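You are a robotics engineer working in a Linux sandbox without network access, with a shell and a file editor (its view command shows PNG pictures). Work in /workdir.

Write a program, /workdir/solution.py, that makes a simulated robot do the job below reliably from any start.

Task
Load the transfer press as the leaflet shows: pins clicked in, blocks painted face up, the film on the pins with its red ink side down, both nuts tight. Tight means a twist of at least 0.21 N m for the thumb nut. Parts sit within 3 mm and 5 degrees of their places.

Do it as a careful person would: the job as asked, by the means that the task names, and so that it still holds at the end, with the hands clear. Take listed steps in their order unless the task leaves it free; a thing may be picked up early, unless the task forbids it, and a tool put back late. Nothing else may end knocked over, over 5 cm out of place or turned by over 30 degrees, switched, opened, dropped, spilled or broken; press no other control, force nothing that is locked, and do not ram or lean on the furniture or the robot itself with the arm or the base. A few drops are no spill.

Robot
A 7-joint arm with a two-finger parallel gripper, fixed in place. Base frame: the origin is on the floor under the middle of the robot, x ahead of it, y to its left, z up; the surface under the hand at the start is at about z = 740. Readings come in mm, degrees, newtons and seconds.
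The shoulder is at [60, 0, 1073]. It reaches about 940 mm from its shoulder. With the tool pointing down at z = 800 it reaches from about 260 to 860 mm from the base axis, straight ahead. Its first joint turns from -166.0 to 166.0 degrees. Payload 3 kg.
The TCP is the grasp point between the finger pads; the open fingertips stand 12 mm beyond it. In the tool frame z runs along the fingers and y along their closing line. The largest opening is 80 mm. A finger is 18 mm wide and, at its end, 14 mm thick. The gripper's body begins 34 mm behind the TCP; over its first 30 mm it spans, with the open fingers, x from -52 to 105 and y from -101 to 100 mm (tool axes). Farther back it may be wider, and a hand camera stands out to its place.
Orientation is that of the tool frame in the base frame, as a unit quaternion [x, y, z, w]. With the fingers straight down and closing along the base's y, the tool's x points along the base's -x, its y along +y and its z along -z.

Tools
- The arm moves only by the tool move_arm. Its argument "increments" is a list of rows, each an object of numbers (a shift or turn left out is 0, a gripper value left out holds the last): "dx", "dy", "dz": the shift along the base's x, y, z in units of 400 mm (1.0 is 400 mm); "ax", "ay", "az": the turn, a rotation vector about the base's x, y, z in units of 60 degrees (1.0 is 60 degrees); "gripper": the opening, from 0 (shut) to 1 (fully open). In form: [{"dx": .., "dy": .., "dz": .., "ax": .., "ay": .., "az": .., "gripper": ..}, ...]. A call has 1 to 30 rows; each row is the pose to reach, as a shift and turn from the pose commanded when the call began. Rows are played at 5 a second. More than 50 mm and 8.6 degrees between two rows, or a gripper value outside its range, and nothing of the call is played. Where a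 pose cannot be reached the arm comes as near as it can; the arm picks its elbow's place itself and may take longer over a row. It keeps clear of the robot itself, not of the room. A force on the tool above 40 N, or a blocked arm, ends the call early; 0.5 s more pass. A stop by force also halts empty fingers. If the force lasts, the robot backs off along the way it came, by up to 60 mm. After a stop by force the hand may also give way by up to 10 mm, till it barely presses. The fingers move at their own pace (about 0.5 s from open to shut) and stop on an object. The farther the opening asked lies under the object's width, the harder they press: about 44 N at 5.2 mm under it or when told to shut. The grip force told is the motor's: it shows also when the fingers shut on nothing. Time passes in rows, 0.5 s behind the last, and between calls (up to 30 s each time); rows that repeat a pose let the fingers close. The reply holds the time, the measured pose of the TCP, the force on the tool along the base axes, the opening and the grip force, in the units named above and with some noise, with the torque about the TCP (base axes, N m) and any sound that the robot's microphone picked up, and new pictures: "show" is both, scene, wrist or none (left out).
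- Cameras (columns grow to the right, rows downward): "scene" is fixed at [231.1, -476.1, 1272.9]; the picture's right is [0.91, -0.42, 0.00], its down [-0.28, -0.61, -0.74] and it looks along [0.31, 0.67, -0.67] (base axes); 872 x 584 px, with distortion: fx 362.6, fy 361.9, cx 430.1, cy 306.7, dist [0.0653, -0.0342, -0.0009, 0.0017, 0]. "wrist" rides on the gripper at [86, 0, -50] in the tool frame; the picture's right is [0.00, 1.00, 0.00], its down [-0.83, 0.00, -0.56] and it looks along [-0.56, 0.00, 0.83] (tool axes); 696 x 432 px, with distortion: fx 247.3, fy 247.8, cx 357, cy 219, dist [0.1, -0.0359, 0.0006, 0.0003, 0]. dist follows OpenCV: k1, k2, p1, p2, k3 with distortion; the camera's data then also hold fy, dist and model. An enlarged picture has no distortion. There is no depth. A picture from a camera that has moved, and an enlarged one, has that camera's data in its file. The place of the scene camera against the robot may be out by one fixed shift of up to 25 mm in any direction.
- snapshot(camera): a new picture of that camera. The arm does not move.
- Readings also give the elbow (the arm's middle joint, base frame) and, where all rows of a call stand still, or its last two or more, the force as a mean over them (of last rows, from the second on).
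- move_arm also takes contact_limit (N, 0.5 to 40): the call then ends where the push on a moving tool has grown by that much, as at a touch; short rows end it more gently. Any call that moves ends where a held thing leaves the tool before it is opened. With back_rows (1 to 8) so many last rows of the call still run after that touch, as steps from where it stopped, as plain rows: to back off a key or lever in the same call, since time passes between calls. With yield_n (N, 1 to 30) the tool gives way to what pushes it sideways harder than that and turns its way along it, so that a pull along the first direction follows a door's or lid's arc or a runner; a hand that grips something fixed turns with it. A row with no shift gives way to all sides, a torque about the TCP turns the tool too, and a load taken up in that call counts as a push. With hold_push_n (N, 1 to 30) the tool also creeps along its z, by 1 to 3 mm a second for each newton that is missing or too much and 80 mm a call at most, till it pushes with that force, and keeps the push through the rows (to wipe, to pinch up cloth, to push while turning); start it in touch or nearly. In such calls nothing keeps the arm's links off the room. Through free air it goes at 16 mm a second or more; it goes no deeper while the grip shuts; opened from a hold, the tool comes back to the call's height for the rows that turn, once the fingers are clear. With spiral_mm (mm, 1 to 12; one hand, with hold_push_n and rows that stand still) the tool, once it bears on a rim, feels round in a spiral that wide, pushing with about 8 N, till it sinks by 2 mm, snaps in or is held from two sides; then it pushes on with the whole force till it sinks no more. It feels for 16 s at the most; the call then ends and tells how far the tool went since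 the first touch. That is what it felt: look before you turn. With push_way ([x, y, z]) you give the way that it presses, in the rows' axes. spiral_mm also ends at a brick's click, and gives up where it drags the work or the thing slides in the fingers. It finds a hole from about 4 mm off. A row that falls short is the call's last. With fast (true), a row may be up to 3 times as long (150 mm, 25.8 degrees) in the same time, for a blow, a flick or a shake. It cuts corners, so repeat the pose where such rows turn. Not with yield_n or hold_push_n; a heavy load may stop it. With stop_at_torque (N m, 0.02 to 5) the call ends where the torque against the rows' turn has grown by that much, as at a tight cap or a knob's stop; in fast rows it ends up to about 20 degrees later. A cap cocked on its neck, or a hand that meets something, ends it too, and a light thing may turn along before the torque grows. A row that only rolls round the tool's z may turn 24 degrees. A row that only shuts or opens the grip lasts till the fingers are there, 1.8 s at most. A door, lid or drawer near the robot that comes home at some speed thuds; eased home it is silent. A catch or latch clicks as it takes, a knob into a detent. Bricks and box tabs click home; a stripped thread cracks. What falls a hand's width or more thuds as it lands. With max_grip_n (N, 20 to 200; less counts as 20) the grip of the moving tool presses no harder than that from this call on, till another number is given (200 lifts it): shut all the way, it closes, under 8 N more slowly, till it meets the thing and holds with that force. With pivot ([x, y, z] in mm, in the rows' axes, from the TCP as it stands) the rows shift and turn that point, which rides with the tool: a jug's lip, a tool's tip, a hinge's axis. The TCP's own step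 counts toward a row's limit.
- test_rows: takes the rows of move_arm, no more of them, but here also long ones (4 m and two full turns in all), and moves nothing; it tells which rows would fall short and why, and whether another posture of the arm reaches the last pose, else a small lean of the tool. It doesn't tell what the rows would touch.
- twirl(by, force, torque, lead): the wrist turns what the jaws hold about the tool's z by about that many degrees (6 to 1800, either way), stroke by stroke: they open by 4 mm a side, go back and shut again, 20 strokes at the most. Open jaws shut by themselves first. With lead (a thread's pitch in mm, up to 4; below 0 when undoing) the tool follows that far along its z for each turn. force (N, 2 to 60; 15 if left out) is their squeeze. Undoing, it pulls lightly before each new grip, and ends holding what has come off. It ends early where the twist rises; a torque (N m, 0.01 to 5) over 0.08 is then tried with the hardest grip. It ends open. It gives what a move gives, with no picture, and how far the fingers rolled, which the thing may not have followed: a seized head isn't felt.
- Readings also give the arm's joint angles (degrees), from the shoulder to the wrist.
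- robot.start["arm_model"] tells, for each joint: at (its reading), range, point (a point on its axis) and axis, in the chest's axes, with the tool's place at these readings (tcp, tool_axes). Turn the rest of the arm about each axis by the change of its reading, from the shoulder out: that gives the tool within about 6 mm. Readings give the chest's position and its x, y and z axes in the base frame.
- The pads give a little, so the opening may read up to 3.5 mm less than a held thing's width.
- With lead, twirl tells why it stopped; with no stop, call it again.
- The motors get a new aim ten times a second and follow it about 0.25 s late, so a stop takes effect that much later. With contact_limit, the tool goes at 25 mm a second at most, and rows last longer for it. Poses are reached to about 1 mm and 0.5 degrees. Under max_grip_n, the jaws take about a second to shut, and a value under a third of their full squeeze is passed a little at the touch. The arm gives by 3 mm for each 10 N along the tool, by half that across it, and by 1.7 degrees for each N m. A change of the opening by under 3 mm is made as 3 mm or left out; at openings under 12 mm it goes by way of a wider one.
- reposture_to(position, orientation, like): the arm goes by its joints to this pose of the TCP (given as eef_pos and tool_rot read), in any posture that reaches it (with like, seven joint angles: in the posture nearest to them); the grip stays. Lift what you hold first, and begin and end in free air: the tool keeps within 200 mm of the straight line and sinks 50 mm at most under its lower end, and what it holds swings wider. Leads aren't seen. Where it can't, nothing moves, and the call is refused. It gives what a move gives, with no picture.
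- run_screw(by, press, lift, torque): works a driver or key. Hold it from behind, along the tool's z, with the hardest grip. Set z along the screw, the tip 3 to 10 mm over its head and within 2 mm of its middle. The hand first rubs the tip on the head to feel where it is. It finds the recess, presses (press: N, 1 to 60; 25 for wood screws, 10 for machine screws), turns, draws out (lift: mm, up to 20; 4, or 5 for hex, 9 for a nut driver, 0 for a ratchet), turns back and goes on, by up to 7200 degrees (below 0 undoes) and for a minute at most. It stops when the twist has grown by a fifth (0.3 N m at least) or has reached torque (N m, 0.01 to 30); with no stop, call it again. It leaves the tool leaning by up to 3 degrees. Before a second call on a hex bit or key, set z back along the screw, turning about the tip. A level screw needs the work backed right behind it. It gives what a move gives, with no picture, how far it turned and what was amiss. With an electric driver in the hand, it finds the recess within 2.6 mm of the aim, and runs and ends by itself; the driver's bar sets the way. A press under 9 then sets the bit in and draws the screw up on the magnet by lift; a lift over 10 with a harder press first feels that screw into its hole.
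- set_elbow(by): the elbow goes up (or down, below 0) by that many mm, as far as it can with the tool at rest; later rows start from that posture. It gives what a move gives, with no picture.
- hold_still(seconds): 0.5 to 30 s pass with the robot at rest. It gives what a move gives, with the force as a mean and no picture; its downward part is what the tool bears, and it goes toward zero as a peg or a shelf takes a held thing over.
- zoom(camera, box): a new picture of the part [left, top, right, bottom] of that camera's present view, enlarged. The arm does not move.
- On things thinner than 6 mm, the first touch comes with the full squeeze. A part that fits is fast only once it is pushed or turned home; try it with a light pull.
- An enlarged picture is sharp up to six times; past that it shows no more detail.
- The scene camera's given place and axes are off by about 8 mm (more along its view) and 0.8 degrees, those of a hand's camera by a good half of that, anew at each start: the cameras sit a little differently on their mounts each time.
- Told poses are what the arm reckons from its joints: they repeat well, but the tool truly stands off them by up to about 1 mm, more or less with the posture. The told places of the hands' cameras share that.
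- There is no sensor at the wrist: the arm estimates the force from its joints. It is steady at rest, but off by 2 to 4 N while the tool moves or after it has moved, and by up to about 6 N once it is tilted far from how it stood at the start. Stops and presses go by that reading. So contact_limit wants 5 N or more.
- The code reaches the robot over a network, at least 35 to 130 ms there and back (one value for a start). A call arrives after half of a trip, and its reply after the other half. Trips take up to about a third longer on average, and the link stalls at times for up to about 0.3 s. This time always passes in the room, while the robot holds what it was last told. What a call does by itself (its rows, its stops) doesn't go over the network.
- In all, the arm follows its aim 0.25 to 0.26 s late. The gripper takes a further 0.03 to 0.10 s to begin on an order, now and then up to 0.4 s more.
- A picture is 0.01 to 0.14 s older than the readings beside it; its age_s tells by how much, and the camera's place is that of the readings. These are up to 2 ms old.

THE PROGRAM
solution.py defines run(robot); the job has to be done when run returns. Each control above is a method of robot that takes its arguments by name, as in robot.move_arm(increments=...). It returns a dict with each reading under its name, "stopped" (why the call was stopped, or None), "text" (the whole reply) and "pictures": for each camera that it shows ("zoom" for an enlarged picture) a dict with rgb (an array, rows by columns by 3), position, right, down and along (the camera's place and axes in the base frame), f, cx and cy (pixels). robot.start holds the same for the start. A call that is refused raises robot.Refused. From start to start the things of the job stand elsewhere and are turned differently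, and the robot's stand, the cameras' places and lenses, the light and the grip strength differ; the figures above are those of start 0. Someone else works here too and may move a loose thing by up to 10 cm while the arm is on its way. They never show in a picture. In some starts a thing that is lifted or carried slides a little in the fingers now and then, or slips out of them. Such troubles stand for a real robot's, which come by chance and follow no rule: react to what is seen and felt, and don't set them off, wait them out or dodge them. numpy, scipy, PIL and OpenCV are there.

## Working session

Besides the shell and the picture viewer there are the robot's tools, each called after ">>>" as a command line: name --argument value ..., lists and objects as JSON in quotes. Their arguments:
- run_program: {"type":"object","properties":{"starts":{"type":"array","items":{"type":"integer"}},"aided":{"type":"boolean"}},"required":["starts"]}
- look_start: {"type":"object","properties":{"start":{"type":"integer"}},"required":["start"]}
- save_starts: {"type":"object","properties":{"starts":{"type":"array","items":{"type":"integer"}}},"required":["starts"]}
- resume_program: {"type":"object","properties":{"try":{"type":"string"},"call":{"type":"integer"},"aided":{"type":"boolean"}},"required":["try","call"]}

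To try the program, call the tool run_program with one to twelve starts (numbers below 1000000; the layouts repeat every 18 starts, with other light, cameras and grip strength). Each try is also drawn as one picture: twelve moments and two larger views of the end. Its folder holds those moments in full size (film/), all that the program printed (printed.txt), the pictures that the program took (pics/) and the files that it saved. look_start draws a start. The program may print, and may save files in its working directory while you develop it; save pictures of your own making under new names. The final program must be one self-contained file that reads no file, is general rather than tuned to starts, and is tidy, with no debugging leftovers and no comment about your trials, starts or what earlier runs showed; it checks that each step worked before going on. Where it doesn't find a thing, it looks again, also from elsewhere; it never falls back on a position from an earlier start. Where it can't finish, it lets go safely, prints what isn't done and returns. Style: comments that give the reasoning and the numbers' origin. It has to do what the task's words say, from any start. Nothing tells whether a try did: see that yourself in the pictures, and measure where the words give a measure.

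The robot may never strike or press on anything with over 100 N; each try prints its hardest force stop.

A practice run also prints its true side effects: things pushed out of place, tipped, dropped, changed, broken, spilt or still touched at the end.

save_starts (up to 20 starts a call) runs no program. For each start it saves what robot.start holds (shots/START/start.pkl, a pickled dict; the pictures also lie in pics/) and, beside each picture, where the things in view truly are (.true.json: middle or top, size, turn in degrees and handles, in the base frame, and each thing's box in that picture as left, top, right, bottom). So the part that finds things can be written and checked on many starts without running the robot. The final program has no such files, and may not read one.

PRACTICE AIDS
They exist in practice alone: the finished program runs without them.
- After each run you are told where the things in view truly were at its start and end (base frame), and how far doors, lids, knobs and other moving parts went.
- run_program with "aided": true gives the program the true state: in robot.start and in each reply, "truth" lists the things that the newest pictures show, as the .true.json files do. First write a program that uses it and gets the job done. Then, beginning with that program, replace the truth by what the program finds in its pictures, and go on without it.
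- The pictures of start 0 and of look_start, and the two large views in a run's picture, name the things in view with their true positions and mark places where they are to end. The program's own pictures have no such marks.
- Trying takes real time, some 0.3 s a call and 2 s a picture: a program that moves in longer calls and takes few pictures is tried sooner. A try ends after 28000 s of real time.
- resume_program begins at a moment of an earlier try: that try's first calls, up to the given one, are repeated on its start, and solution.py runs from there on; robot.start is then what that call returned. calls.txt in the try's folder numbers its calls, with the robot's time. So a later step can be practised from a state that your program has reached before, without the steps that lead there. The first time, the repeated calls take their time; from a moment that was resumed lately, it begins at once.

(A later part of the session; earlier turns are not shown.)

```bash
cd /workdir && cat src/60_cell.py src/70_grips.py
```

```text
# ---------------------------------------------------------------------------------------------
# The robot at the bench: what stands where, and getting about without touching it.
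# ---------------------------------------------------------------------------------------------

def hand_down(yaw, lean=0.0, roll=0.0):
    """A tool pose whose camera looks along `yaw`. Leaning raises the camera's side."""
    return turn(Z, yaw) @ turn(Y, lean) @ turn(X, roll) @ DOWN


# The arm lags and cuts corners by some mm at speed, so it crosses the bench with this much room.
ROOMY = 14
# Loose parts may have been moved since they were seen; none but the film is taller than this.
CLUTTER = Solids([box((-400, 400), (-215, 254), (0, 42))])

Held = collections.namedtuple("Held", "name shape hold")      # `hold` is its pose in the tool frame


class Cell:
    def __init__(self, robot):
        self.robot, self.arm = robot, Arm(robot)
        self.press = self.bench = None       # the press is loose; the bench's frame is where it first stood
        self.things = {}                     # name: (shape, pose)
        self.held = None

    def covers(self, without=()):
        return Solids(solid for name, (shape, at) in self.things.items() if name not in without
                      for solid in shape.solids.moved(at))

    def obstacles(self, without=()):
        return PRESS.solids.moved(self.press) + ROOM.moved(self.bench) + self.covers(without)

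    def posture(self, tool, obstacles, joints=None):
        """Joints for a tool pose at which wrist and forearm touch nothing; or None."""
        kinematics = self.arm.kinematics
        joints = kinematics.natural(tool) if joints is None else kinematics.solve(tool, joints)
        if joints is None or (kinematics.links(joints).gaps(obstacles + kinematics.BODY).min() < 5
                              or PALM.moved(tool).gaps(kinematics.BODY).min() < 20):
            return None
        return joints

    def travel(self, target, opening=None):
        """Go to a pose over the lowest way that is clear, so that nothing has far to fall."""
        arm, obstacles = self.arm, self.obstacles()
        body = PALM + fingers(arm.width) + fingers(arm.width if opening is None else opening)
        if self.held:
            body += self.held.shape.solids.moved(self.held.hold)
        goal = self.posture(target, obstacles)
        if goal is None:
            raise Trouble("a pose is out of reach")
        # The hand turns as it would if all joints ran evenly, which is the way that they allow.
        count = max(steps_between(arm.tool, target, 30, 7), int(np.abs(goal - arm.joints).max() / 8))
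        parts = np.arange(1, count + 1) / count
        turns = [arm.kinematics.forward(arm.joints + p * (goal - arm.joints))[0] for p in parts[:-1]] + [target]
        start, end = arm.tool[:3, 3], target[:3, 3]
        for height in [None, *np.arange(max(start[2], end[2]), 1200, 15)]:
            a, b = (start, end) if height is None else (np.r_[start[:2], height], np.r_[end[:2], height])
            across = [pose(t[:3, :3], a + p * (b - a)) for t, p in zip([arm.tool] + turns, np.r_[0, parts])]
            if distance(arm.tool, target) > 60 and self.clearance(across, body, CLUTTER.moved(self.bench)) < 3:
                continue
            if self.clearance(across, body, obstacles) < ROOMY:
                continue
            # Near both ends the hand may be as close to things as it is there, but no closer.
            if all(self.clearance(leg, body, obstacles) > min(3, self.clearance(leg[:1], body, obstacles) - 0.5)
                   for leg in ([arm.tool, across[0]], [target, across[-1]])) and self.reaches(across + [target], obstacles):
                if distance(arm.tool, across[0]) > 1:
                    arm.go(across[:1], mm=20)
                arm.go(across[1:], opening=opening)
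                return arm.go([target], mm=20) if distance(target, across[-1]) > 1 else None
        # No straight way: rise, and let the joints find one.
        height = max(start[2], end[2], 1100)
        arm.go([pose(arm.tool[:3, :3], np.r_[start[:2], height])], opening=opening)
        self.reposture(pose(target[:3, :3], np.r_[end[:2], height]), goal)
        return arm.go([target, target])

    @staticmethod
    def clearance(way, body, obstacles):
        return min(body.moved(t).gaps(obstacles).min() for t in way[:1] + cut(way, 12, 6))

    def reaches(self, way, obstacles):
        joints = self.arm.joints
        for t in cut([self.arm.tool] + way, 40, 15):
            joints = self.posture(t, obstacles, joints)
            if joints is None:
                return False
        return True

    def reposture(self, target, like):
        try:
            self.arm.note(self.robot.reposture_to(
                position=target[:3, 3].tolist(), like=like.tolist(),
                orientation=Rotation.from_matrix(target[:3, :3]).as_quat().tolist()))
        except self.robot.Refused as refusal:
            raise Trouble(f"the arm cannot change its posture ({refusal})")

    def lookout(self, point, away, yaw, slant=0.0):
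        """A reachable pose whose camera is `away` from a point and sees it `slant` off plumb.

        The camera looks along `yaw` if it can, else as near to that as it can."""
        obstacles = self.obstacles()
        hand = PALM + fingers(80)
        choices = itertools.product((0, 40, 80, 140), range(-180, 180, 20), (0, 15, 30, 45))
        for back, off, more in sorted(choices, key=lambda c: c[0] + abs(c[1]) / 2 + 3 * c[2]):
            # At a lean of 34 degrees the camera looks straight down; less spares the reach.
            tool = hand_down(yaw + off, 20 - slant - more)
            eye = point + (away + back) * (turn(Z, yaw + off) @ turn(Y, -slant - more))[:3, 2]
            tool[:3, 3] = eye - tool[:3, :3] @ MOUNT[:3, 3]
            if (slant + more <= 50 and self.arm.kinematics.may_reach(tool)
                    and hand.moved(tool).gaps(obstacles).min() > 20 and self.posture(tool, obstacles) is not None):
                return tool
        raise Trouble("there is no place to look from")

    def look(self, at, half, away, yaw, slant=0.0):
        """An enlarged picture of the patch +-half round the pose `at`."""
        self.travel(self.lookout(at[:3, 3], away, yaw, slant))
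        return self.arm.zoom(patch(at, *half))

    @property
    def facing(self):
        return heading(self.bench[:3, 1])

    def find_press(self):
        arm, start = self.arm, self.robot.start["pictures"]
        self.press, score = spot_press(arm.view(start["wrist"]))
        if score < 0.7:
            self.press, score = max((self.press, score), spot_press(View(start["scene"])), key=lambda f: f[1])
        # Failing that, look round from high above everything.
        for yaw in (45, 0, 90, -45, -90):
            if score > 0.6:
                break
            arm.go([shift(z=1150 - arm.tool[2, 3]) @ arm.tool])
            above = turn(Z, yaw) @ shift(480, 0, 1150) @ DOWN
            self.reposture(above, arm.kinematics.natural(above))
            self.press, score = spot_press(arm.snapshot())
        if score <= 0.6:
            raise Trouble("the press is nowhere in sight")
        self.press[2, 3] = BENCH_Z
        self.bench = self.press
        # Until the bench has been looked over, all beside the press counts as tall as the film.
        self.things["unseen"] = (Shape([box((side * 130, side * 420), (-220, 200), (0, 160)) for side in (-1, 1)]), self.press)
        views, sightings = [], []
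        # Views from several sides tell the camera's seat from the press's place; those from over
        # its two ends tell its heading from a roll of the camera.
        for x, yaw, slant in ((0, 0, 0), (70, 70, 20), (70, 0, 35), (-70, 0, 0), (-70, -70, 20), (0, -140, 0)):
            self.travel(self.lookout(apply(self.press, (x, 0, BED + 15)), 270, self.facing + yaw, slant))
            view = arm.zoom(patch(self.press, 150, 75, BED + 15))
            seen, score = sight_press(view, self.press, 15 if views else 60)
            if score > 0.6:
                if not views:
                    self.press = self.bench = levelled(seen)
                views.append(view)
                sightings.append(seen)
        if len(views) < 3:
            raise Trouble("the press could not be made out from close by")
        self.press, arm.correction = calibrate(views, *seat_from_sightings(views, sightings, self.press))
        self.bench = self.press
        dbg("calibrated", untwist(self.press), untwist(arm.correction), [support([v], PRESS, self.press) for v in views])
        dbg("  per view", np.array([untwist(inv(self.press @ shift(z=BED)) @ fit([v], PRESS, self.press, (1, 1, 1, .1, .1, .1), .5)[0] @ shift(z=BED))[:3] for v in views]).ravel())


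# ---------------------------------------------------------------------------------------------
# Ways to take hold of each part. Each has a cost, which says how far it is from the plain way.
# ---------------------------------------------------------------------------------------------

# `hold` is the part's pose in the tool frame once the fingers have shut on its `width`. A `rough`
# grip shifts or turns the part as it shuts, so it only serves to get it out of a tight place.
Grip = collections.namedtuple("Grip", "cost tool hold opening width rough")

# Beyond -30 degrees the camera, and beyond 45 the hand's back, would meet the bench.
LEANS = (0, 10, -10, 17, -17, 24, -24, 30, -30, 38, 45)
# A pin has to turn by 90 degrees. Taken at these leans it goes in at -20 to -28, where the palm
# clears the studs; for that the pin has to lie on something, or the palm meets the bench.
PIN_LEANS = (70, 66, 62)


def level_grips(at, point, width, yaws, slides, tips, leans=LEANS, cost=0.0, aside=0.0, rough=False):
    """Grips at a point with the closing line level and the fingertips no lower than `tips`."""
    for yaw, lean in itertools.product(yaws, leans):
        hand, (ahead, across, _) = hand_down(yaw, lean)[:3, :3], turn(Z, yaw)[:3, :3].T
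        height = max(point[2], tips + TIP * np.cos(np.radians(lean)) + 9 * abs(np.sin(np.radians(lean))))
        for slide in slides:
            tool = pose(hand, np.r_[point[:2], height] + slide * ahead)
            for price, spare in ((0, 11), (4, 6.5)):
                yield Grip(cost + abs(lean) / 3 + abs(slide - slides[0]) + price, shift(*aside * across) @ tool,
                           inv(tool) @ at, min(80, width + spare + 2 * abs(aside)), width, rough)


def squared(at):
    """A round part's pose with its y level, so that only its heading and tilt are left."""
    return shift(*at[:3, 3]) @ turn(Z, heading(at[:3, 2])) @ turn(Y, tilt(at))


def disc_grips(shape, at):
    """Grips across a collar or a nut; only one that lies flat can be taken from any side."""
    centre, width = at[:3, 3], 2 * shape.solids.halves[0, 0]
    tips = lowest(shape.solids.moved(at)) + 1.5
    if 10 < tilt(at) < 170:
        yaws = heading(at[:3, 2]) + np.array([0, 180])
        for rise in (0, 5):
            yield from level_grips(squared(at), centre, width, yaws, (0, 4, -4), tips + rise, cost=rise)
    else:
        for yaw in range(0, 360, 10):
            turned = shift(*centre) @ turn(Z, yaw) @ turn(Y, 180 * round(tilt(at) / 180))
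            yield from level_grips(turned, centre, width, [yaw], (0, 4, -4), tips)


def pin_grips(at):
    centre, along, tips = at[:3, 3], heading(at[:3, 2]), at[2, 3] - 5.5
    yield from level_grips(squared(at), centre, 14, (along, along + 180), (0, 4, -4), tips)
    # Held towards its thin end, so that the fingertips stay above the press as it goes in.
    yield from level_grips(squared(at), centre, 14, [along], (11,), tips, PIN_LEANS)


def film_grips(at):
    """Grips on the faces of the film's red tab, coming in askew: the wrist cannot bend far
    enough to offer it to the press from straight ahead."""
    for side, slant in itertools.product((1, -1), range(-75, 76, 15)):
        hand = shift(80 * np.sin(np.radians(slant)), -63) @ turn(Z, slant) @ pose(np.c_[side * X, -side * Z, Y])
        yield Grip(abs(abs(slant) - 30) / 5, at @ hand, inv(hand), 22, 2, False)


def grips_for(shape, at):
    """The grips that leave a part as it lies until the fingers have shut."""
    along = heading(at[:3, 0])
    if shape is FILM:
        return list(film_grips(at))
    if shape is PLATEN:
        # Along its 69 mm handle; off the middle only where the reach is short.
        return list(level_grips(at, apply(at, (0, 0, 11)), 20, (along, along + 180), (0, 8, -8, 16, -16, 24, -24), at[2, 3]))
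    if shape is BLOCK:
        # The fingertips stay at least 8 mm up its side, to end above the pocket's rim.
        return [grip for width, yaw in ((69.8, along), (44.8, along + 90)) for rise in (0, 3) for grip in level_grips(
            at, at[:3, 3], width, (yaw, yaw + 180), (0, 5, -5, 10, -10), at[2, 3] - 1 + rise, LEANS[:7], 2 * rise)]
    return list(pin_grips(at) if shape is PIN else disc_grips(shape, at))


def rough_grips(shape, at):
    """Grips on a small part from any side: the pads turn it square or hold it by friction. Where
    the palm has no room over it, the hand stands aside and one finger sweeps it to the other."""
    solids, centre = shape.solids.moved(at), at[:3, 3]
    for skew in range(0, 360, 9):
        yaw = heading(at[:3, 2]) + skew
        across = turn(Z, yaw)[:3, 1]
        width = 2 * max(np.abs((solids.poses[:, :3, 3] - centre) @ across)
                        + solids.extent(np.tile(across, (len(solids.round), 1, 1)))[:, 0])
        off_square = min(abs((skew + 90) % 180 - 90), abs(skew % 180 - 90) + 10)
        for aside in (0, 8, -8, 16, -16, 24, -24):
            if width + 2 * abs(aside) < 74:
                yield from level_grips(squared(at), centre, width, [yaw], (0, 4, -4), lowest(solids) + 1.5,
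                                       cost=8 + off_square / 2 + abs(aside) / 2, aside=aside, rough=True)
```

```bash
cd /workdir && cat src/65_finder.py src/30_models.py
```

```text
# ---------------------------------------------------------------------------------------------
# Looking the bench over.
# ---------------------------------------------------------------------------------------------

PARTS = {"first pin": PIN, "second pin": PIN, "white block": BLOCK, "yellow block": BLOCK, "blue block": BLOCK,
         "film": FILM, "platen": PLATEN, "first collar": COLLAR, "second collar": COLLAR,
         "first nut": NUT, "second nut": NUT}
# Patches that cover the bench round the press: middle, half sizes, and a heading of the camera
# that keeps the hand off the wall and the leaflet.
ZONES = [(-265, -115, 145, 110, 0), (-305, 135, 100, 130, 90), (-10, -135, 150, 90, 0),
         (230, -120, 150, 105, 0), (305, 90, 110, 170, 60)]
BENCH_MIDDLE, BENCH_HALF = (0, 20), (400, 235)
SURE, LIKELY = 0.78, 0.55                    # support of a thing seen beyond doubt, and of one seen well enough


class Lost(Trouble):
    """A part is not where it was seen, or no longer in the hand."""


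def credible(sighting):
    """A shiny pin mirrors the bench, so that much of its outline fades."""
    return sighting.support > (0.45 if sighting.shape is PIN else LIKELY)


def corners(shape, at, margin):
    points = apply(at, shape.edges[:, :3])
    return np.vstack([points + margin * way for way in (X, -X, Y, -Y, Z, -Z)])


class Finder(Cell):
    def __init__(self, robot):
        super().__init__(robot)
        self.placed = set()
        self.hues = {}                       # the blueness of each block

    def overview(self, *offsets):
        return [self.look(self.bench @ shift(x, y, 8), half, 310, self.facing + yaw + offset)
                for x, y, *half, yaw in ZONES for offset in offsets]

    def survey(self):
        """Find everything on the bench; what two views of each zone leave out is sought from more sides."""
        views = []
        for offsets in ((0, 60), (-60,), (150,)):
            views += self.overview(*offsets)
            self.find_furniture(views)
            if "film" in self.things:
                self.find_blocks(views)
                self.find_small(views, self.bench @ shift(*BENCH_MIDDLE), BENCH_HALF)
            if all(name in self.things for name in PARTS):
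                return
        if "unseen" in self.things:
            raise Trouble("the film is nowhere in sight")

    def sight_large(self, views, shape, count=1):
        known = self.obstacles(without=["unseen"])
        tiles = [apply(self.bench, (x, y, 0)) for x in (-300, -100, 100, 300) for y in (-120, 20, 160)]
        found = []
        for sighting in find_large(views, shape, tiles, 100, known, count + 2):
            if sighting.support > LIKELY and fits_in(shape, sighting.at, known):
                found.append(sighting.at)
                known += shape.solids.moved(sighting.at)
        return found

    def find_furniture(self, views):
        for name, shape in (("platen", PLATEN), ("board", BOARD), ("holder", HOLDER)):
            for at in [] if name in self.things else self.sight_large(views, shape)[:1]:
                self.things[name] = (shape, at)
        if "holder" in self.things and "film" not in self.things:
            self.find_film()

    def find_film(self):
        """The film stands in the holder's slot, holes down. From above, the holder's ends are unclear."""
        holder = self.things["holder"][1]
        if holder[:3, 1] @ self.bench[:3, 1] < 0:
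            holder = holder @ turn(Z, 180)
        upright = shift(z=67) @ turn(X, -90)
        known = self.obstacles(without=["unseen", "holder", "film"])
        for slant, yaw in ((45, 0), (35, 30), (35, -30)):
            self.travel(self.lookout(apply(holder, (0, 0, 60)), 270, heading(holder[:3, 1]) + yaw, slant))
            view = self.arm.zoom(np.vstack([patch(holder @ upright, 135, 85), patch(holder, 135, 40)]))
            guesses = [holder @ shift(x) @ upright for x in range(-32, 33, 8)]
            film, score = best_fit([view], FILM, guesses, (5, 5, 0.5, 3, 3, 2), 5, known + HOLDER.solids.moved(holder))
            dbg("film", score, rel(self, film)); keep(view, [(FILM, film)])
            if score > LIKELY:
                red, green, _ = np.median(view.colours(patch(film @ shift(y=-53), 90, 15)), 0)
                along = (inv(holder) @ film)[0, 3]
                guesses = [holder @ shift(along + x) for x in (-6, 0, 6)]
                holder, score = best_fit([view], HOLDER, guesses, (3, 2, 0, 0, 0, 1), 3, known + FILM.solids.moved(film))
                dbg("holder", score, rel(self, holder), red, green)
                self.things.update(film=(FILM, film if red > green else film @ turn(Y, 180)), holder=(HOLDER, holder))
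                self.things.pop("unseen", None)
                return

    def find_blocks(self, views):
        """At first the three blocks are told apart by their order in colour, later by the colours noted."""
        missing = [name for name, shape in PARTS.items() if shape is BLOCK and name not in self.things]
        found = self.sight_large(views, BLOCK, len(missing))[:3] if missing else []
        hues = [np.mean([blueness(view, at) for view in best_views(views, patch(at, 14, 24, 9), Solids(), 2)]) for at in found]
        dbg("hues", hues)
        if not self.hues and len(found) == 3:
            self.hues = dict(zip(("yellow block", "white block", "blue block"), sorted(hues)))
        for at, hue in zip(found, hues) if self.hues else ():
            name = min(self.hues, key=lambda name: abs(self.hues[name] - hue))
            if name not in self.placed:
                self.things[name] = (BLOCK, at)

    def find_small(self, views, frame, half):
        """Find the pins, collars and nuts that are missing, in a patch of the views."""
        def missing():
            return [name for name, shape in PARTS.items() if shape in SMALL and name not in self.things]

        grid = apply(frame, [(x, y, 0) for x in range(-half[0], half[0], 20) for y in range(-half[1], half[1], 20)])
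        tried = []
        # First what is plain to see; with that masked out, what needs a closer look; then on top of other things.
        for closer, highest in ((False, 16), (True, 16), (True, 85)):
            known = self.obstacles()
            floors = {floor for p in grid for floor in [floor_at(known, p)] if 0 <= floor - BENCH_Z <= highest}
            floors = floors if highest > 16 else {min(floors, default=BENCH_Z), max(floors, default=BENCH_Z)}
            for place in lumps(views, frame, half, floors, known)[:8] if missing() else ():
                known, shapes = self.obstacles(), {PARTS[name] for name in missing()}
                seeing = best_views(views, patch(shift(*place), 15), known, 1)
                if not shapes or not seeing or any(np.linalg.norm(place - other) < 12 for other in tried):
                    continue
                seen = identify(seeing, place, 15, shapes if closer else shapes - {PIN}, known)
                dbg("lump", apply(inv(self.bench), place), seen.support, seen.shape and sname(seen.shape))
                if closer and seen.support < SURE:
                    tried.append(place)
                    seen = self.inspect(seen.at[:3, 3] if seen.support > 0.45 else place, 15, shapes, known)
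                if credible(seen) if closer else seen.support > SURE:
                    self.things[next(name for name in missing() if PARTS[name] is seen.shape)] = seen[1:]
                    tried.append(seen.at[:3, 3])

    def inspect(self, place, reach, shapes, known):
        """Look at a place from close by, and from more sides while it is not clear what lies there."""
        size = max(np.ptp(shape.edges[:, :3]) for shape in shapes) / 2 + reach + 8
        views, seen = [], Sighting(0, None, None)
        for yaw, slant in ((0, 0), (100, 25), (-100, 25)):
            try:
                views.append(self.look(shift(*place), (size, size), 100 + 1.2 * size, self.facing + yaw, slant))
            except Trouble:
                continue
            seen = identify(views, place, reach, shapes, known)
            dbg("inspect", len(views), seen.support, seen.shape and (sname(seen.shape), rel(self, seen.at)))
            keep(views[-1], [seen[1:]] if seen.shape else [])
            # A pin's shadow has the pin's outline; only a second view shows which of them is raised.
            if seen.support > SURE or len(views) > 1 and not 0.35 < seen.support < 0.65:
                break
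        return seen

    def locate(self, name, last):
        """Search for a part that has gone: round its last place, then all over the bench."""
        shape = PARTS[name]
        self.things.pop(name, None)
        frame = pose(self.bench[:3, :3], (*last[:2, 3], BENCH_Z))
        for attempt in range(3):
            if attempt:
                frame, half = self.bench @ shift(*BENCH_MIDDLE), BENCH_HALF
                views = self.overview(*((0, 60), (-60, 150))[attempt - 1]) + [self.look(self.press @ shift(z=BED), (150, 90), 280, self.facing)]
            else:
                half = (130, 130)
                views = [self.look(frame, half, 310, self.facing + yaw) for yaw in (0, 80)]
            if shape in SMALL:
                self.find_small(views, frame, half)
            elif shape is BLOCK:
                self.find_blocks(views)
            else:
                self.find_furniture(views)
            if name in self.things:
                return
        raise Trouble(f"the {name} is nowhere in sight")

    def examine(self, name):
        """A part's pose from a fresh, close look."""
        if name not in self.things:
            self.locate(name, self.bench)
        for _ in range(3):
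            shape, at = self.things.pop(name)
            if shape is FILM:
                self.things["film"] = (shape, at)
                self.find_film()
                return self.things["film"][1]
            self.things["unseen"] = (shape, at)
            seen = self.inspect(at[:3, 3], 12, {shape}, self.obstacles(without=["unseen"]))
            del self.things["unseen"]
            if credible(seen):
                self.things[name] = seen[1:]
                return seen.at
            self.locate(name, at)
        raise Trouble(f"the {name} cannot be made out")

    def confirm(self, name):
        """A part's pose as seen from the hand that hovers over it."""
        shape, at = self.things[name]
        view, known = self.arm.zoom(corners(shape, at, 6)), self.obstacles(without=[name])
        guesses = [shift(x, y) @ at for x, y in ((0, 0), (1.5, 0), (-1.5, 0), (0, 1.5), (0, -1.5))]
        seen, score = best_fit([view], shape, guesses, (1.5, 1.5, 0.3, 0, 0, 2), 1.5, known)
        dbg("confirm", name, score, untwist(seen @ inv(at))[5], (seen - at)[:3, 3]); keep(view, [(shape, seen)])
        if score < 0.35:
            raise Lost(f"the {name} is no longer where it was")
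        return seen


# ---------------------------------------------------------------------------------------------
# The things of the job, as measured in enlarged pictures. The press frame has its origin on the
# bench under the middle of the press, x along it to the right, y towards the leaflet, z up.
# ---------------------------------------------------------------------------------------------

BENCH_Z = 740.0
BED = 40.0                                   # top of the press
POCKET_X = {"white block": -66.0, "yellow block": 0.0, "blue block": 66.0}     # the order in the leaflet's step 3
POCKET_Y = -11.0
PIN_HOLES = [(-50.0, 44.0), (50.0, 44.0)]
STUDS = [(-119.0, -11.0), (119.0, -11.0)]
STUD_TOP = 98.5


def make_press():
    solids = [box((-135, 135), (-59, 59), (0, BED))]
    edges = [rectangle((-135, 135), (-59, 59), BED, 5)]
    for x in POCKET_X.values():
        outer_x, outer_y = (x - 26.2, x + 26.2), (POCKET_Y - 38.7, POCKET_Y + 38.7)
        # The rim's outer top edge, and the foot of the chamfer inside it.
        edges += [rectangle(outer_x, outer_y, 46.2, 4),
                  rectangle((x - 23.3, x + 23.3), (POCKET_Y - 35.9, POCKET_Y + 35.9), 44.3, 4)]
        for s in (-1, 1):
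            solids += [box((x + s * 24.5, x + s * 26.2), outer_y, (BED, 46.2)),
                       box(outer_x, (POCKET_Y + s * 37, POCKET_Y + s * 38.7), (BED, 46.2))]
    edges += [ring(4.3, BED, 20, *hole) for hole in PIN_HOLES]
    edges += [ring(2.95, STUD_TOP, 16, *stud) for stud in STUDS]
    solids += [rod(3.95, (BED, STUD_TOP - 1.5), *stud) for stud in STUDS]
    return Shape(solids, edges, [rod(3.9, (46, STUD_TOP - 3), *stud) for stud in STUDS], 2.5)


PRESS = make_press()

# The leaflet leans back at 58 degrees right behind the press; the wall is behind that.
ROOM = Solids([(shift(0, 72, 4) @ turn(X, 58) @ shift(0, 155, -20), (212, 157, 20), False),
               box((-210, 210), (72, 266), (0, 5)),
               box((-400, 1500), (-215, 254), (-40, 0)),
               box((-1500, 1500), (265, 400), (-700, 1500))])

# A pin's z runs from the thick peg to the thin one; its origin is the middle of the body.
PIN = Shape([rod(7, (-9, 9)), rod(4, (-18.7, -9)), rod(3, (9, 17.7)), rod(2.75, (-20, -9)), rod(1.8, (9, 19))],
            [ring(7, -9, 32), ring(7, 9, 32), ring(2.75, -20, 14), ring(1.8, 19, 10)],
            [rod(7, (-9, 9)), rod(4, (-18, -9)), rod(3, (9, 17))], 0.8)
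# The others have their origin in the middle of their height. The nut's boss is towards -z.
COLLAR = Shape([rod(12, (-5, 5))], [ring(r, z, n) for z in (-4.8, 4.8) for r, n in ((11.9, 48), (4.5, 24))],
               [rod(12, (-4, 4))])
NUT = Shape([rod(15.6, (-3.2, 8)), rod(9, (-8, -3.2))],
            [ring(15.6, 8, 56), ring(15.6, -3.2, 56), ring(9, -8, 28), ring(4.25, 8, 24), ring(4.25, -8, 24)],
            [rod(16, (-2, 6))])
BLOCK = Shape([box((-22.4, 22.4), (-34.9, 34.9), (-9, 9))], [cage((-22.4, 22.4), (-34.9, 34.9), (-8.5, 9), 2.5)])
PLATEN = Shape([box((-134, 134), (-41, 41), (-21, -3.5)), box((-34.5, 34.5), (-10, 10), (-3.5, 21))],
               [rectangle((-134, 134), (-40.8, 40.8), -3.5, 5), cage((-34.5, 34.5), (-10, 10), (-3.5, 19), 3),
                ring(4.7, -3.5, 24, -119), ring(4.7, -3.5, 24, 119)])
BOARD = Shape([box((-80, 80), (-60, 60), (-8, 8))], [rectangle((-80, 80), (-60, 60), 8, 4)])
HOLDER = Shape([box((-106, 106), (-35, 35), (-16, -6)), box((-106, 106), (-7, 7), (-6, 16))],
               [rectangle((-106, 106), (-35, 35), -6, 4), rectangle((-106, 106), (-7, 7), 16, 4)])
# The film lies in its x-y plane with the holes towards +y and the red side towards -z.
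FILM_HOLE_Y = 60.0
FILM = Shape([box((-100, 100), (-73, 73), (-1, 1))],
             [edges for z in (-1, 1) for edges in (
                 rectangle((-100.2, 100.2), (-73, 73), z, 6), rectangle((-98, 98), (-70.6, -35), z, 3),
                 rectangle((-92, 92), (-32.7, 43), z, 6))])


# ---------------------------------------------------------------------------------------------
# The hand, in the tool frame (outlined from the fixed camera), and its camera.
# ---------------------------------------------------------------------------------------------

MOUNT = pose(np.array([[0, -0.8267, -0.5626], [1, 0, 0], [0, -0.5626, 0.8267]]), (86.2, 0, -50.7))
MOUNT[:3, :3] = Rotation.from_matrix(MOUNT[:3, :3]).as_matrix()
DOWN = pose(np.diag([-1.0, 1, -1]))          # fingers down, the camera on the side of -x
TIP = 12.8                                   # how far the fingertips stand beyond the TCP
PALM = Solids([box((-22, 22), (-103, 103), (-60, -34)), box((-30, 30), (-104, 104), (-132, -60)),
               box((-52, -30), (-18, 18), (-87, -47)),
               (MOUNT @ shift(0, 0, -13), (15, 13, 13), False), box((30, 85), (-6, 6), (-103, -68)),
               rod(46, (-215, -112)), box((-42, 42), (-92, 0), (-160, -118))])


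def fingers(opening):
    """Each finger is a pad 14 mm thick and a shank that stands out to 26 mm."""
    inner = opening / 2
    return Solids(part for s in (-1, 1) for part in (
        box((-9, 9), (s * inner, s * (inner + 14)), (-10, TIP)),
        box((-10, 10), (s * (inner + 4), s * (inner + 20)), (-20, -10)),
        box((-11, 11), (s * (inner + 8), s * (inner + 27)), (-37, -20))))
```

```bash
cd /workdir && cat src/50_bench.py src/55_parts.py; cat dev/exp.py dev/main_full.py dev/aided.py dev/dbg.py dev/log.sh dev/p.py dev/par.sh
```

```text
# ---------------------------------------------------------------------------------------------
# Finding the press, which gives the frame for everything else.
# ---------------------------------------------------------------------------------------------

def patch(at, x, y=None, z=0.0):
    """Points round the rim of a rectangle +-x, +-y in the frame `at`."""
    y = x if y is None else y
    return apply(at, [(i * x, j * y, z) for i in (-1, 0, 1) for j in (-1, 0, 1)])


def levelled(at):
    """The pose stood square on the bench."""
    return shift(*at[:2, 3], BENCH_Z) @ turn(Z, heading(at[:3, 0]))


def spot_press(view):
    """The press's rough pose from one wide picture, with its support; the best green patch wins."""
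    frame, mm = shift(400, 0, BENCH_Z + BED), 4
    image, valid, _ = view.plan(frame, (700, 1000), mm)
    red, green, blue = np.moveaxis(image + 8, 2, 0)
    # The press is the only green thing on the bench, but the leaflet has pictures of it.
    share = cv2.blur((valid & (green > 1.02 * red) & (green > 1.02 * blue)).astype(np.float32), (25, 25))
    best = (np.eye(4), 0.0)
    for _ in range(6):
        _, most, _, (u, v) = cv2.minMaxLoc(share)
        if most < 0.3:
            break
        cv2.circle(share, (u, v), 22, 0, -1)
        place = frame @ shift(u * mm - 700, v * mm - 1000, -BED)
        # Its front faces the robot, give or take a quarter turn.
        facing = heading(place[:3, 3]) - 90
        guesses = [place @ turn(Z, facing + a) for a in range(-90, 90, 3)]
        for _, guess in search([view], PRESS, guesses, 100, 2.0, keep=2):
            best = max(best, fit([view], PRESS, guess, (5, 5, 5, 0, 0, 2), 3), key=lambda f: f[1])
    return best


def calibrate(views, press, correction):
    """Fit the press's pose and the camera's seat on the hand to several pictures at once."""
    def model(x):
        return press @ twist(x[:6]), [view.told @ correction @ twist(x[6:]) for view in views]

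    # The camera's told place is off by some 5 mm and 0.5 degrees.
    x, _ = adjust(views, PRESS, model, (5, 5, 0, 0, 0, 1, 5, 5, 5, 0.5, 0.5, 0.5), 1.0)
    return press @ twist(x[:6]), correction @ twist(x[6:])


def sight_press(view, press, reach):
    """The press's pose as this one picture has it, with its support."""
    guesses = [press @ turn(Z, a) @ shift(z=z) for a in (-1, -0.5, 0, 0.5, 1) for z in range(-16, 17, 4)]
    return max((fit([view], PRESS, guess, (5, 5, 5, 0.5, 0.5, 1), 1.5)
                for _, guess in search([view], PRESS, guesses, reach, 0.7)), key=lambda f: f[1])


def seat_from_sightings(views, sightings, press):
    """A first seat of the camera: the one that brings the single sightings together."""
    corners = patch(np.eye(4), 100, 40, BED)

    def misses(x):
        return np.concatenate([(apply(view.told @ twist(x[6:]) @ inv(view.camera) @ seen, corners)
                                - apply(press @ twist(x[:6]), corners)).ravel() for view, seen in zip(views, sightings)]
                              + [x / (10, 10, 0.03, 0.03, 0.03, 5, 5, 5, 5, 0.5, 0.5, 0.5)])

    x = least_squares(misses, np.zeros(12), loss="soft_l1").x
    return press @ shift(*x[:2]) @ turn(Z, x[5]), twist(x[6:])


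# ---------------------------------------------------------------------------------------------
# Finding the loose parts.
# ---------------------------------------------------------------------------------------------

def lowest(solids):
    return (solids.poses[:, 2, 3] - solids.extent(np.tile(Z, (len(solids.round), 1, 1)))[:, 0]).min()


def lay(shape, at, floor):
    """The pose raised or lowered until the thing just touches the height `floor`."""
    return shift(z=floor - lowest(shape.solids.moved(at))) @ at


def tilt(at):
    return angle_between(at[:3, 2], Z)


def rests(shape, *ways):
    """Poses of a thing on a floor at z = 0; each way is a tilt and the headings to try."""
    return shape, [lay(shape, turn(Z, yaw) @ turn(Y, tip), 0) for tip, yaws in ways for yaw in yaws]


SMALL = (PIN, COLLAR, NUT)
# The ways that things lie, the usual ones first. Discs also stand on their rim or lean on a neighbour.
RESTS = [rests(COLLAR, (0, [0])), rests(NUT, (0, [0]), (180, [0])), rests(PIN, (90, range(0, 360, 5))),
         rests(NUT, (35, range(0, 360, 15))), rests(COLLAR, (90, range(0, 180, 6))),
         rests(NUT, (90, range(0, 360, 8)), (145, range(0, 360, 15))), rests(COLLAR, (35, range(0, 360, 20))),
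         *(rests(shape, (0, range(0, 180, 2))) for shape in (BLOCK, PLATEN, BOARD, HOLDER))]


def floor_at(solids, point):
    """The height of the highest broad and level top under a point; 0 beyond the bench."""
    local = np.einsum("sji,sj->si", solids.poses[:, :3, :3], point - solids.poses[:, :3, 3])
    halves = solids.halves[:, :2]
    under = (np.abs(local[:, :2]) < halves).all(1) & (halves.min(1) > 20) & (solids.poses[:, 2, 2] > 0.999)
    return round((solids.poses[under, 2, 3] + solids.halves[under, 2]).max(initial=0), 1)


def fits_in(shape, at, known):
    """Whether a thing could lie there: on a floor, and not inside anything else."""
    solids = shape.solids.moved(at)
    return abs(lowest(solids) - floor_at(known, at[:3, 3])) < 3 and solids.gaps(known).min() > -3.5


def come_to_rest(views, shape, at, blockers, reach):
    """Fit a thing that touches a floor. Within 12 degrees of lying square, it does lie square."""
    floor = lowest(shape.solids.moved(at))
    if abs(tilt(at) - 90 * round(tilt(at) / 90)) > 12:
        at = lay(shape, fit(views, shape, at, (3, 3, 0.5, 10, 10, 10), reach, blockers)[0], floor)
    square = 90 * round(tilt(at) / 90)
    if abs(tilt(at) - square) > 12:
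        return fit(views, shape, at, (3, 3, 0.7, 5, 5, 5), reach / 2, blockers)
    axis = (turn(Z, heading(at[:3, 2])) @ turn(Y, square))[:3, 2]
    at = lay(shape, pose((swing(at[:3, 2], axis) @ at)[:3, :3], at[:3, 3]), floor)
    return fit(views, shape, at, (3, 3, 0.3, 0, 0, 5), reach, blockers)


def polish(views, shape, at, known):
    """The best pose, with its support, close to a rough one."""
    mm, step = (0.3, 1.5) if shape in SMALL else (0.7, 0.5)
    found = []
    # A pin's pegs differ by 2 mm in thickness only, so it is tried both ways round.
    for flip in (0, 180) if shape is PIN else (0,):
        guesses = [about(at[:3, 3], turn(Z, flip + step * k)) @ at for k in range(-3, 4)]
        found.append(come_to_rest(views, shape, search(views, shape, guesses, 8 * mm, mm, 1)[0][1], known, 2.5 * mm))
    return max(found, key=lambda f: f[1])


Sighting = collections.namedtuple("Sighting", "support shape at")


def identify(views, place, reach, shapes, known):
    """The best Sighting of one of the shapes within `reach` of a place on a floor."""
    best = Sighting(0, None, None)
    for shape, ways in RESTS:
        if shape in shapes and best.support < 0.8:
            # A thing that lies beside a higher floor may seem to be on it, and the other way round.
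            floors = {floor_at(known, p) for p in patch(shift(*place), 10)} if shape in SMALL else {BENCH_Z}
            rough = [found for floor in floors if BENCH_Z - 1 < floor < BENCH_Z + 85 for found in search(
                views, shape, [shift(*place[:2], floor) @ way for way in ways], reach,
                0.5 if shape in SMALL else 1.2, min(len(ways), 4))]
            for _, at in sorted(rough, key=lambda f: -f[0])[:4]:
                at, score = polish(views, shape, at, known)
                if score > best.support and fits_in(shape, at, known):
                    best = Sighting(score, shape, at)
                if best.support > 0.8:
                    break
    return best


def best_views(views, points, known, count):
    """The views that show most of the points, and show them largest."""
    shares = [(view.sees(points) & ~known.hide(points, view.eye)).mean() for view in views]
    order = np.argsort([-share ** 2 * view.scale(points[0]) for share, view in zip(shares, views)])
    return [views[i] for i in order[:count] if shares[i] > 0.3]


def lumps(views, frame, half, floors, known):
    """Places in a patch where edges crowd that no known thing accounts for, the densest first."""
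    found = []
    # At 1.3 mm to the pixel, this disc just takes in a nut.
    disc = cv2.getStructuringElement(cv2.MORPH_ELLIPSE, (29, 29)).astype(np.float32)
    for floor in floors:
        edges = seen = 0
        for view in views:
            image, valid, grid = view.plan(shift(z=floor + 8 - frame[2, 3]) @ frame, half, 1.3)
            valid &= view.bare(grid, floor, known)
            # Squared, since stains and soft shadows have many faint edges.
            edges, seen = edges + np.square(edge_maps(image, valid)), seen + valid
        seen = cv2.filter2D(seen.astype(np.float32), -1, disc) + 0.3 * disc.sum()
        edges = np.array([np.maximum(cv2.filter2D(e, -1, disc), 0) / seen for e in edges])
        # Edges that run at right angles to one another count most: a mere line has none.
        density = (np.sqrt(edges * np.roll(edges, DIRECTIONS // 2, 0)) + edges / 2).mean(0)
        for v, u in np.argwhere((density == cv2.dilate(density, disc.astype(np.uint8))) & (density > 0.012)):
            around = np.s_[max(0, v - 9):v + 10, max(0, u - 9):u + 10]
            weight = np.maximum(density[around] - density[v, u] / 2, 0)
            found.append((density[v, u], np.average(grid[around].reshape(-1, 3), 0, weight.ravel())))
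    return [place for _, place in sorted(found, key=lambda f: -f[0])]


def find_large(views, shape, tiles, reach, known, tries):
    """Sightings of a large thing on the bench within `reach` of the tiles' middles, the best first."""
    ways = next(ways for kind, ways in RESTS if kind is shape)
    rough = []
    for tile in tiles:
        seeing = best_views(views, patch(shift(*tile), reach / 2, z=18), Solids(), 3)
        if seeing:
            rough += search(seeing, shape, [shift(*tile) @ way for way in ways], reach, 2.0, 4, 25, known)
    chosen = []
    for _, at in sorted(rough, key=lambda f: -f[0]):
        if len(chosen) < tries and fits_in(shape, at, known) and all(distance(at, other) > 6 for other in chosen):
            chosen.append(at)
    found = []
    for at in chosen:
        # Far-apart views disagree by a mm or two, so each one judges for itself.
        fits = [polish([view], shape, at, known) for view in best_views(views, apply(at, shape.edges[:, :3]), known, 2)]
        if fits:
            found.append(Sighting(np.mean([f[1] for f in fits]), shape, max(fits, key=lambda f: f[1])[0]))
    return sorted(found, key=lambda f: -f.support)


def blueness(view, block):
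    """The colour of a block's top: above 0 for blue, far below for yellow, and white between."""
    red, _, blue = np.median(view.colours(patch(block, 14, 24, 9)), 0) + 5
    return np.log(blue / red)
def show(c,tag,r):
    dbg(' ',tag,'t%.0f'%r['clock'],'tcp',apply(inv(c.press),c.arm.tool[:3,3]),'F',r['force'],'w',r['width'],'g',r['grasp_force'],'stop',(r['stopped'] or '')[:60],'|',[l for l in r['text'].split('\n') if l.split(':')[0] not in STD and l!=r['stopped']])
STD=['clock', 'eef_pos', 'tool_rot', 'force', 'mean force', 'ft_torque', 'width', 'grasp_force', 'joint angles', 'elbow', "joints allow a turn about the tool's z of", 'chest position', 'chest axes','truth']
def rel(c,at): 
    r=inv(c.press)@at; return np.r_[r[:3,3],heading(r[:3,0]),r[:3,2]]
IMS=[]
def keep(view,items):
    cv2.imwrite('h%02d.jpg'%len(IMS),draw(view,items)[...,::-1]); dbg('   pic',len(IMS)); IMS.append(1)
def draw(view,items,up=1,gamma=.7):
    im=(255*(np.clip(view.image,0,255)/255)**gamma).astype('u1'); im=cv2.resize(im,None,fx=up,fy=up,interpolation=cv2.INTER_CUBIC)
    for it in items:
        shape,at=it[:2]; col=it[2] if len(it)>2 else (255,0,255)
        rows=visible_edges(view,shape,at,it[3] if len(it)>3 else Solids())
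        for u,v in view.project(apply(at,rows[:,:3])):
            cv2.circle(im,(int(((u+.5)*up-.5)*16),int(((v+.5)*up-.5)*16)),14,col,-1,cv2.LINE_AA,4)
    return im
SHAPES=dict(PIN=PIN,COLLAR=COLLAR,NUT=NUT,BLOCK=BLOCK,PLATEN=PLATEN,BOARD=BOARD,HOLDER=HOLDER,FILM=FILM)
def sname(S): return [k for k,v in SHAPES.items() if v is S][0]
class Counted:
    def __init__(s,r): s.r=r; s.n=0; s.start=r.start; s.Refused=r.Refused
    def __getattr__(s,k):
        def f(**a):
            s.n+=1; return getattr(s.r,k)(**a)
        return f
def slim(st):
    d=dict(st); w=dict(st['pictures']['wrist']); w['rgb']=w['rgb'].shape; d['pictures']=dict(wrist=w); return d
def checkpoint(c,tag):
    _pk.dump(dict(start=slim(c.robot.start),press=c.press,bench=c.bench,corr=c.arm.correction,things={k:(sname(S),at) for k,(S,at) in c.things.items() if k!='unseen'},placed=c.placed,hues=c.hues),open(f'state_{tag}.pkl','wb')); dbg('CHECKPOINT',tag,'call',c.robot.n)
def restore(cls,robot,f):
    d=_pk.load(open(f,'rb')); w=d['start']['pictures']['wrist']; w['rgb']=np.zeros(w['rgb'],'u1') if isinstance(w['rgb'],tuple) else w['rgb']; now=robot.start; robot=Counted(robot); robot.start=d['start']; c=cls(robot); c.press=d['press']; c.bench=d.get('bench',c.press); c.arm.correction=d['corr']
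    c.things={k:(SHAPES[S],at) for k,(S,at) in d['things'].items()}
    c.placed=d['placed'] or set(); c.hues=d.get('hues',{})
    c.arm.note(robot.hold_still(seconds=.5)); return c
_run=run; _persist=Loader.persist; _survey=Loader.survey
def persist(c,step,name):
    _persist(c,step,name); dbg('DONE',step.__name__,name,'real %.0f'%(_time.time()-T0)); checkpoint(c,step.__name__+'_'+name.replace(' ',''))
def survey(c):
    _survey(c); check(c); checkpoint(c,'survey')
Loader.persist=persist; Loader.survey=survey
def run(robot):
    global T0; T0=_time.time()
    try: _run(Counted(robot))
    except Exception:
        import traceback; dbg(traceback.format_exc()); raise
TN={'register pin':PIN,'pressure collar':COLLAR,'thumb nut':NUT,'press platen':PLATEN,'fittings board':BOARD,'film holder':HOLDER,'mounted film':FILM,'white painting block':BLOCK,'yellow painting block':BLOCK,'blue painting block':BLOCK}
def check(c,names=None):
    T=c.robot.start.get('truth',[]); o=[]
    for n in names or c.things:
        S,at=c.things[n]; ts=[t for t in T if TN.get(t['name']) is S and (S is not BLOCK or t['name'].split()[0]==n.split()[0])]
        if not ts: o.append(n+':?'); continue
        t=min(ts,key=lambda t:np.linalg.norm(at[:3,3]-t['centre'])); e=np.linalg.norm(at[:3,3]-t['centre'])
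        o.append('%s:%.1f'%(n.replace('first ','1').replace('second ','2').replace(' block',''),e)+('/%d'%((heading(-at[:3,2])-t['yaw']+180)%360-180) if S is PIN else ''))
    dbg('CHECK',' '.join(o),'missing',str([n for n in PARTS if n not in c.things]))

import pickle as _pk, time as _time
np.set_printoptions(precision=2,suppress=True,linewidth=200)
def dbg(*a):
    with open('dbg.txt','a') as f: print(file=f,*[np.round(x,2) if isinstance(x,(float,np.floating,list)) and not (isinstance(x,list) and x and isinstance(x[0],str)) else x for x in a])
#!/bin/bash
# log.sh run-prefix [from-pattern]
for d in /workdir/runs/$1*; do echo "== $d"; grep -v '^   pic' $d/dbg.txt | sed -n "/${2:-.}/,\$p" | sed 's/stopped in row/row/; s/: the force on the tool changed by as much//; s/ | \[\]//; s/  */ /g' | cut -c1-${3:-220}; done
exec(open('dev/load.py').read()); exec(open('dev/data.py').read()); exec(open('dev/exp.py').read())
import time
cv2.setNumThreads(1)
def dbg(*a): pass
class R: pass
def cell(s):
    r=R(); r.start=start_of(s); c=Loader(r); c.press,th=pickle.load(open(f'dev/things{s}.pkl','rb')); c.bench=c.press
    c.things={k:(SHAPES[S],at) for k,(S,at) in th.items()}
    return c
def desc(c,t):
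    r=inv(c.press)@t; return '%d/%d'%(heading(-r[:3,0]),np.degrees(np.arcsin(r[2,0])))
def short(n): return n.replace('first ','1').replace('second ','2').replace(' block','')
def goals_of(c,n):
    i=n.startswith('second'); S=PARTS[n]
    if S is PIN: return c.round_goals(*PIN_HOLES[i],49)
    if S is BLOCK:
        seat=c.press@shift(POCKET_X[n],POCKET_Y,BED+9); return [(0,seat),(0,seat@turn(Z,180))]
    if S is FILM:
        hinge = c.press @ shift(0, PIN_HOLES[0][1], BLOCK_TOP + 8)
        return [(angle, hinge @ turn(X, -angle) @ shift(y=-FILM_HOLE_Y)) for angle in (18, 24, 30, 36)]
    if S is PLATEN:
        seat = c.press @ shift(0, POCKET_Y, FILM_TOP + 21); return [(0,seat),(0,seat@turn(Z,180))]
    if S is COLLAR:
        G=c.round_goals(*STUDS[i],PLATEN_TOP+5); return G+[(0,g@turn(X,180)) for _,g in G]
    return c.round_goals(*STUDS[i],STUD_TOP+8)
if __name__=='__main__':
  for s in map(int,sys.argv[1:]):
    c=cell(s); out=[]; t0=time.time()
    for n in PARTS:
        G=goals_of(c,n); o=''
        for k in range(5):
            try: m,p,final=c.next_move(n,G)
            except Stuck: o+='STUCK'; c.things[n]=(PARTS[n],G[0][1]); break
            c.things[m]=(PARTS[m],p.goal if m!='film' else c.press@shift(0,-16,59))
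            if final: o+='%d'%p.cost; break
            o+=(short(m) if m!=n else '')+('perch' if p.goal[2,3]>770 else 'park')+('R' if p.grip.rough else '')+'%d>'%p.cost
        c.placed.add(n); out.append(short(n)+':'+o)
    print(s,' '.join(out),'t%.0f'%(time.time()-t0),flush=True)
#!/bin/bash
export OMP_NUM_THREADS=1 OPENBLAS_NUM_THREADS=1; cd /workdir; f=$1; shift; A=(); B=(); i=0
for s in "$@"; do if ((i%2)); then B+=($s); else A+=($s); fi; i=$((i+1)); done
python3 $f ${A[@]} > /tmp/a.txt 2>&1 & python3 $f ${B[@]} > /tmp/b.txt 2>&1; wait; cat /tmp/a.txt /tmp/b.txt
```

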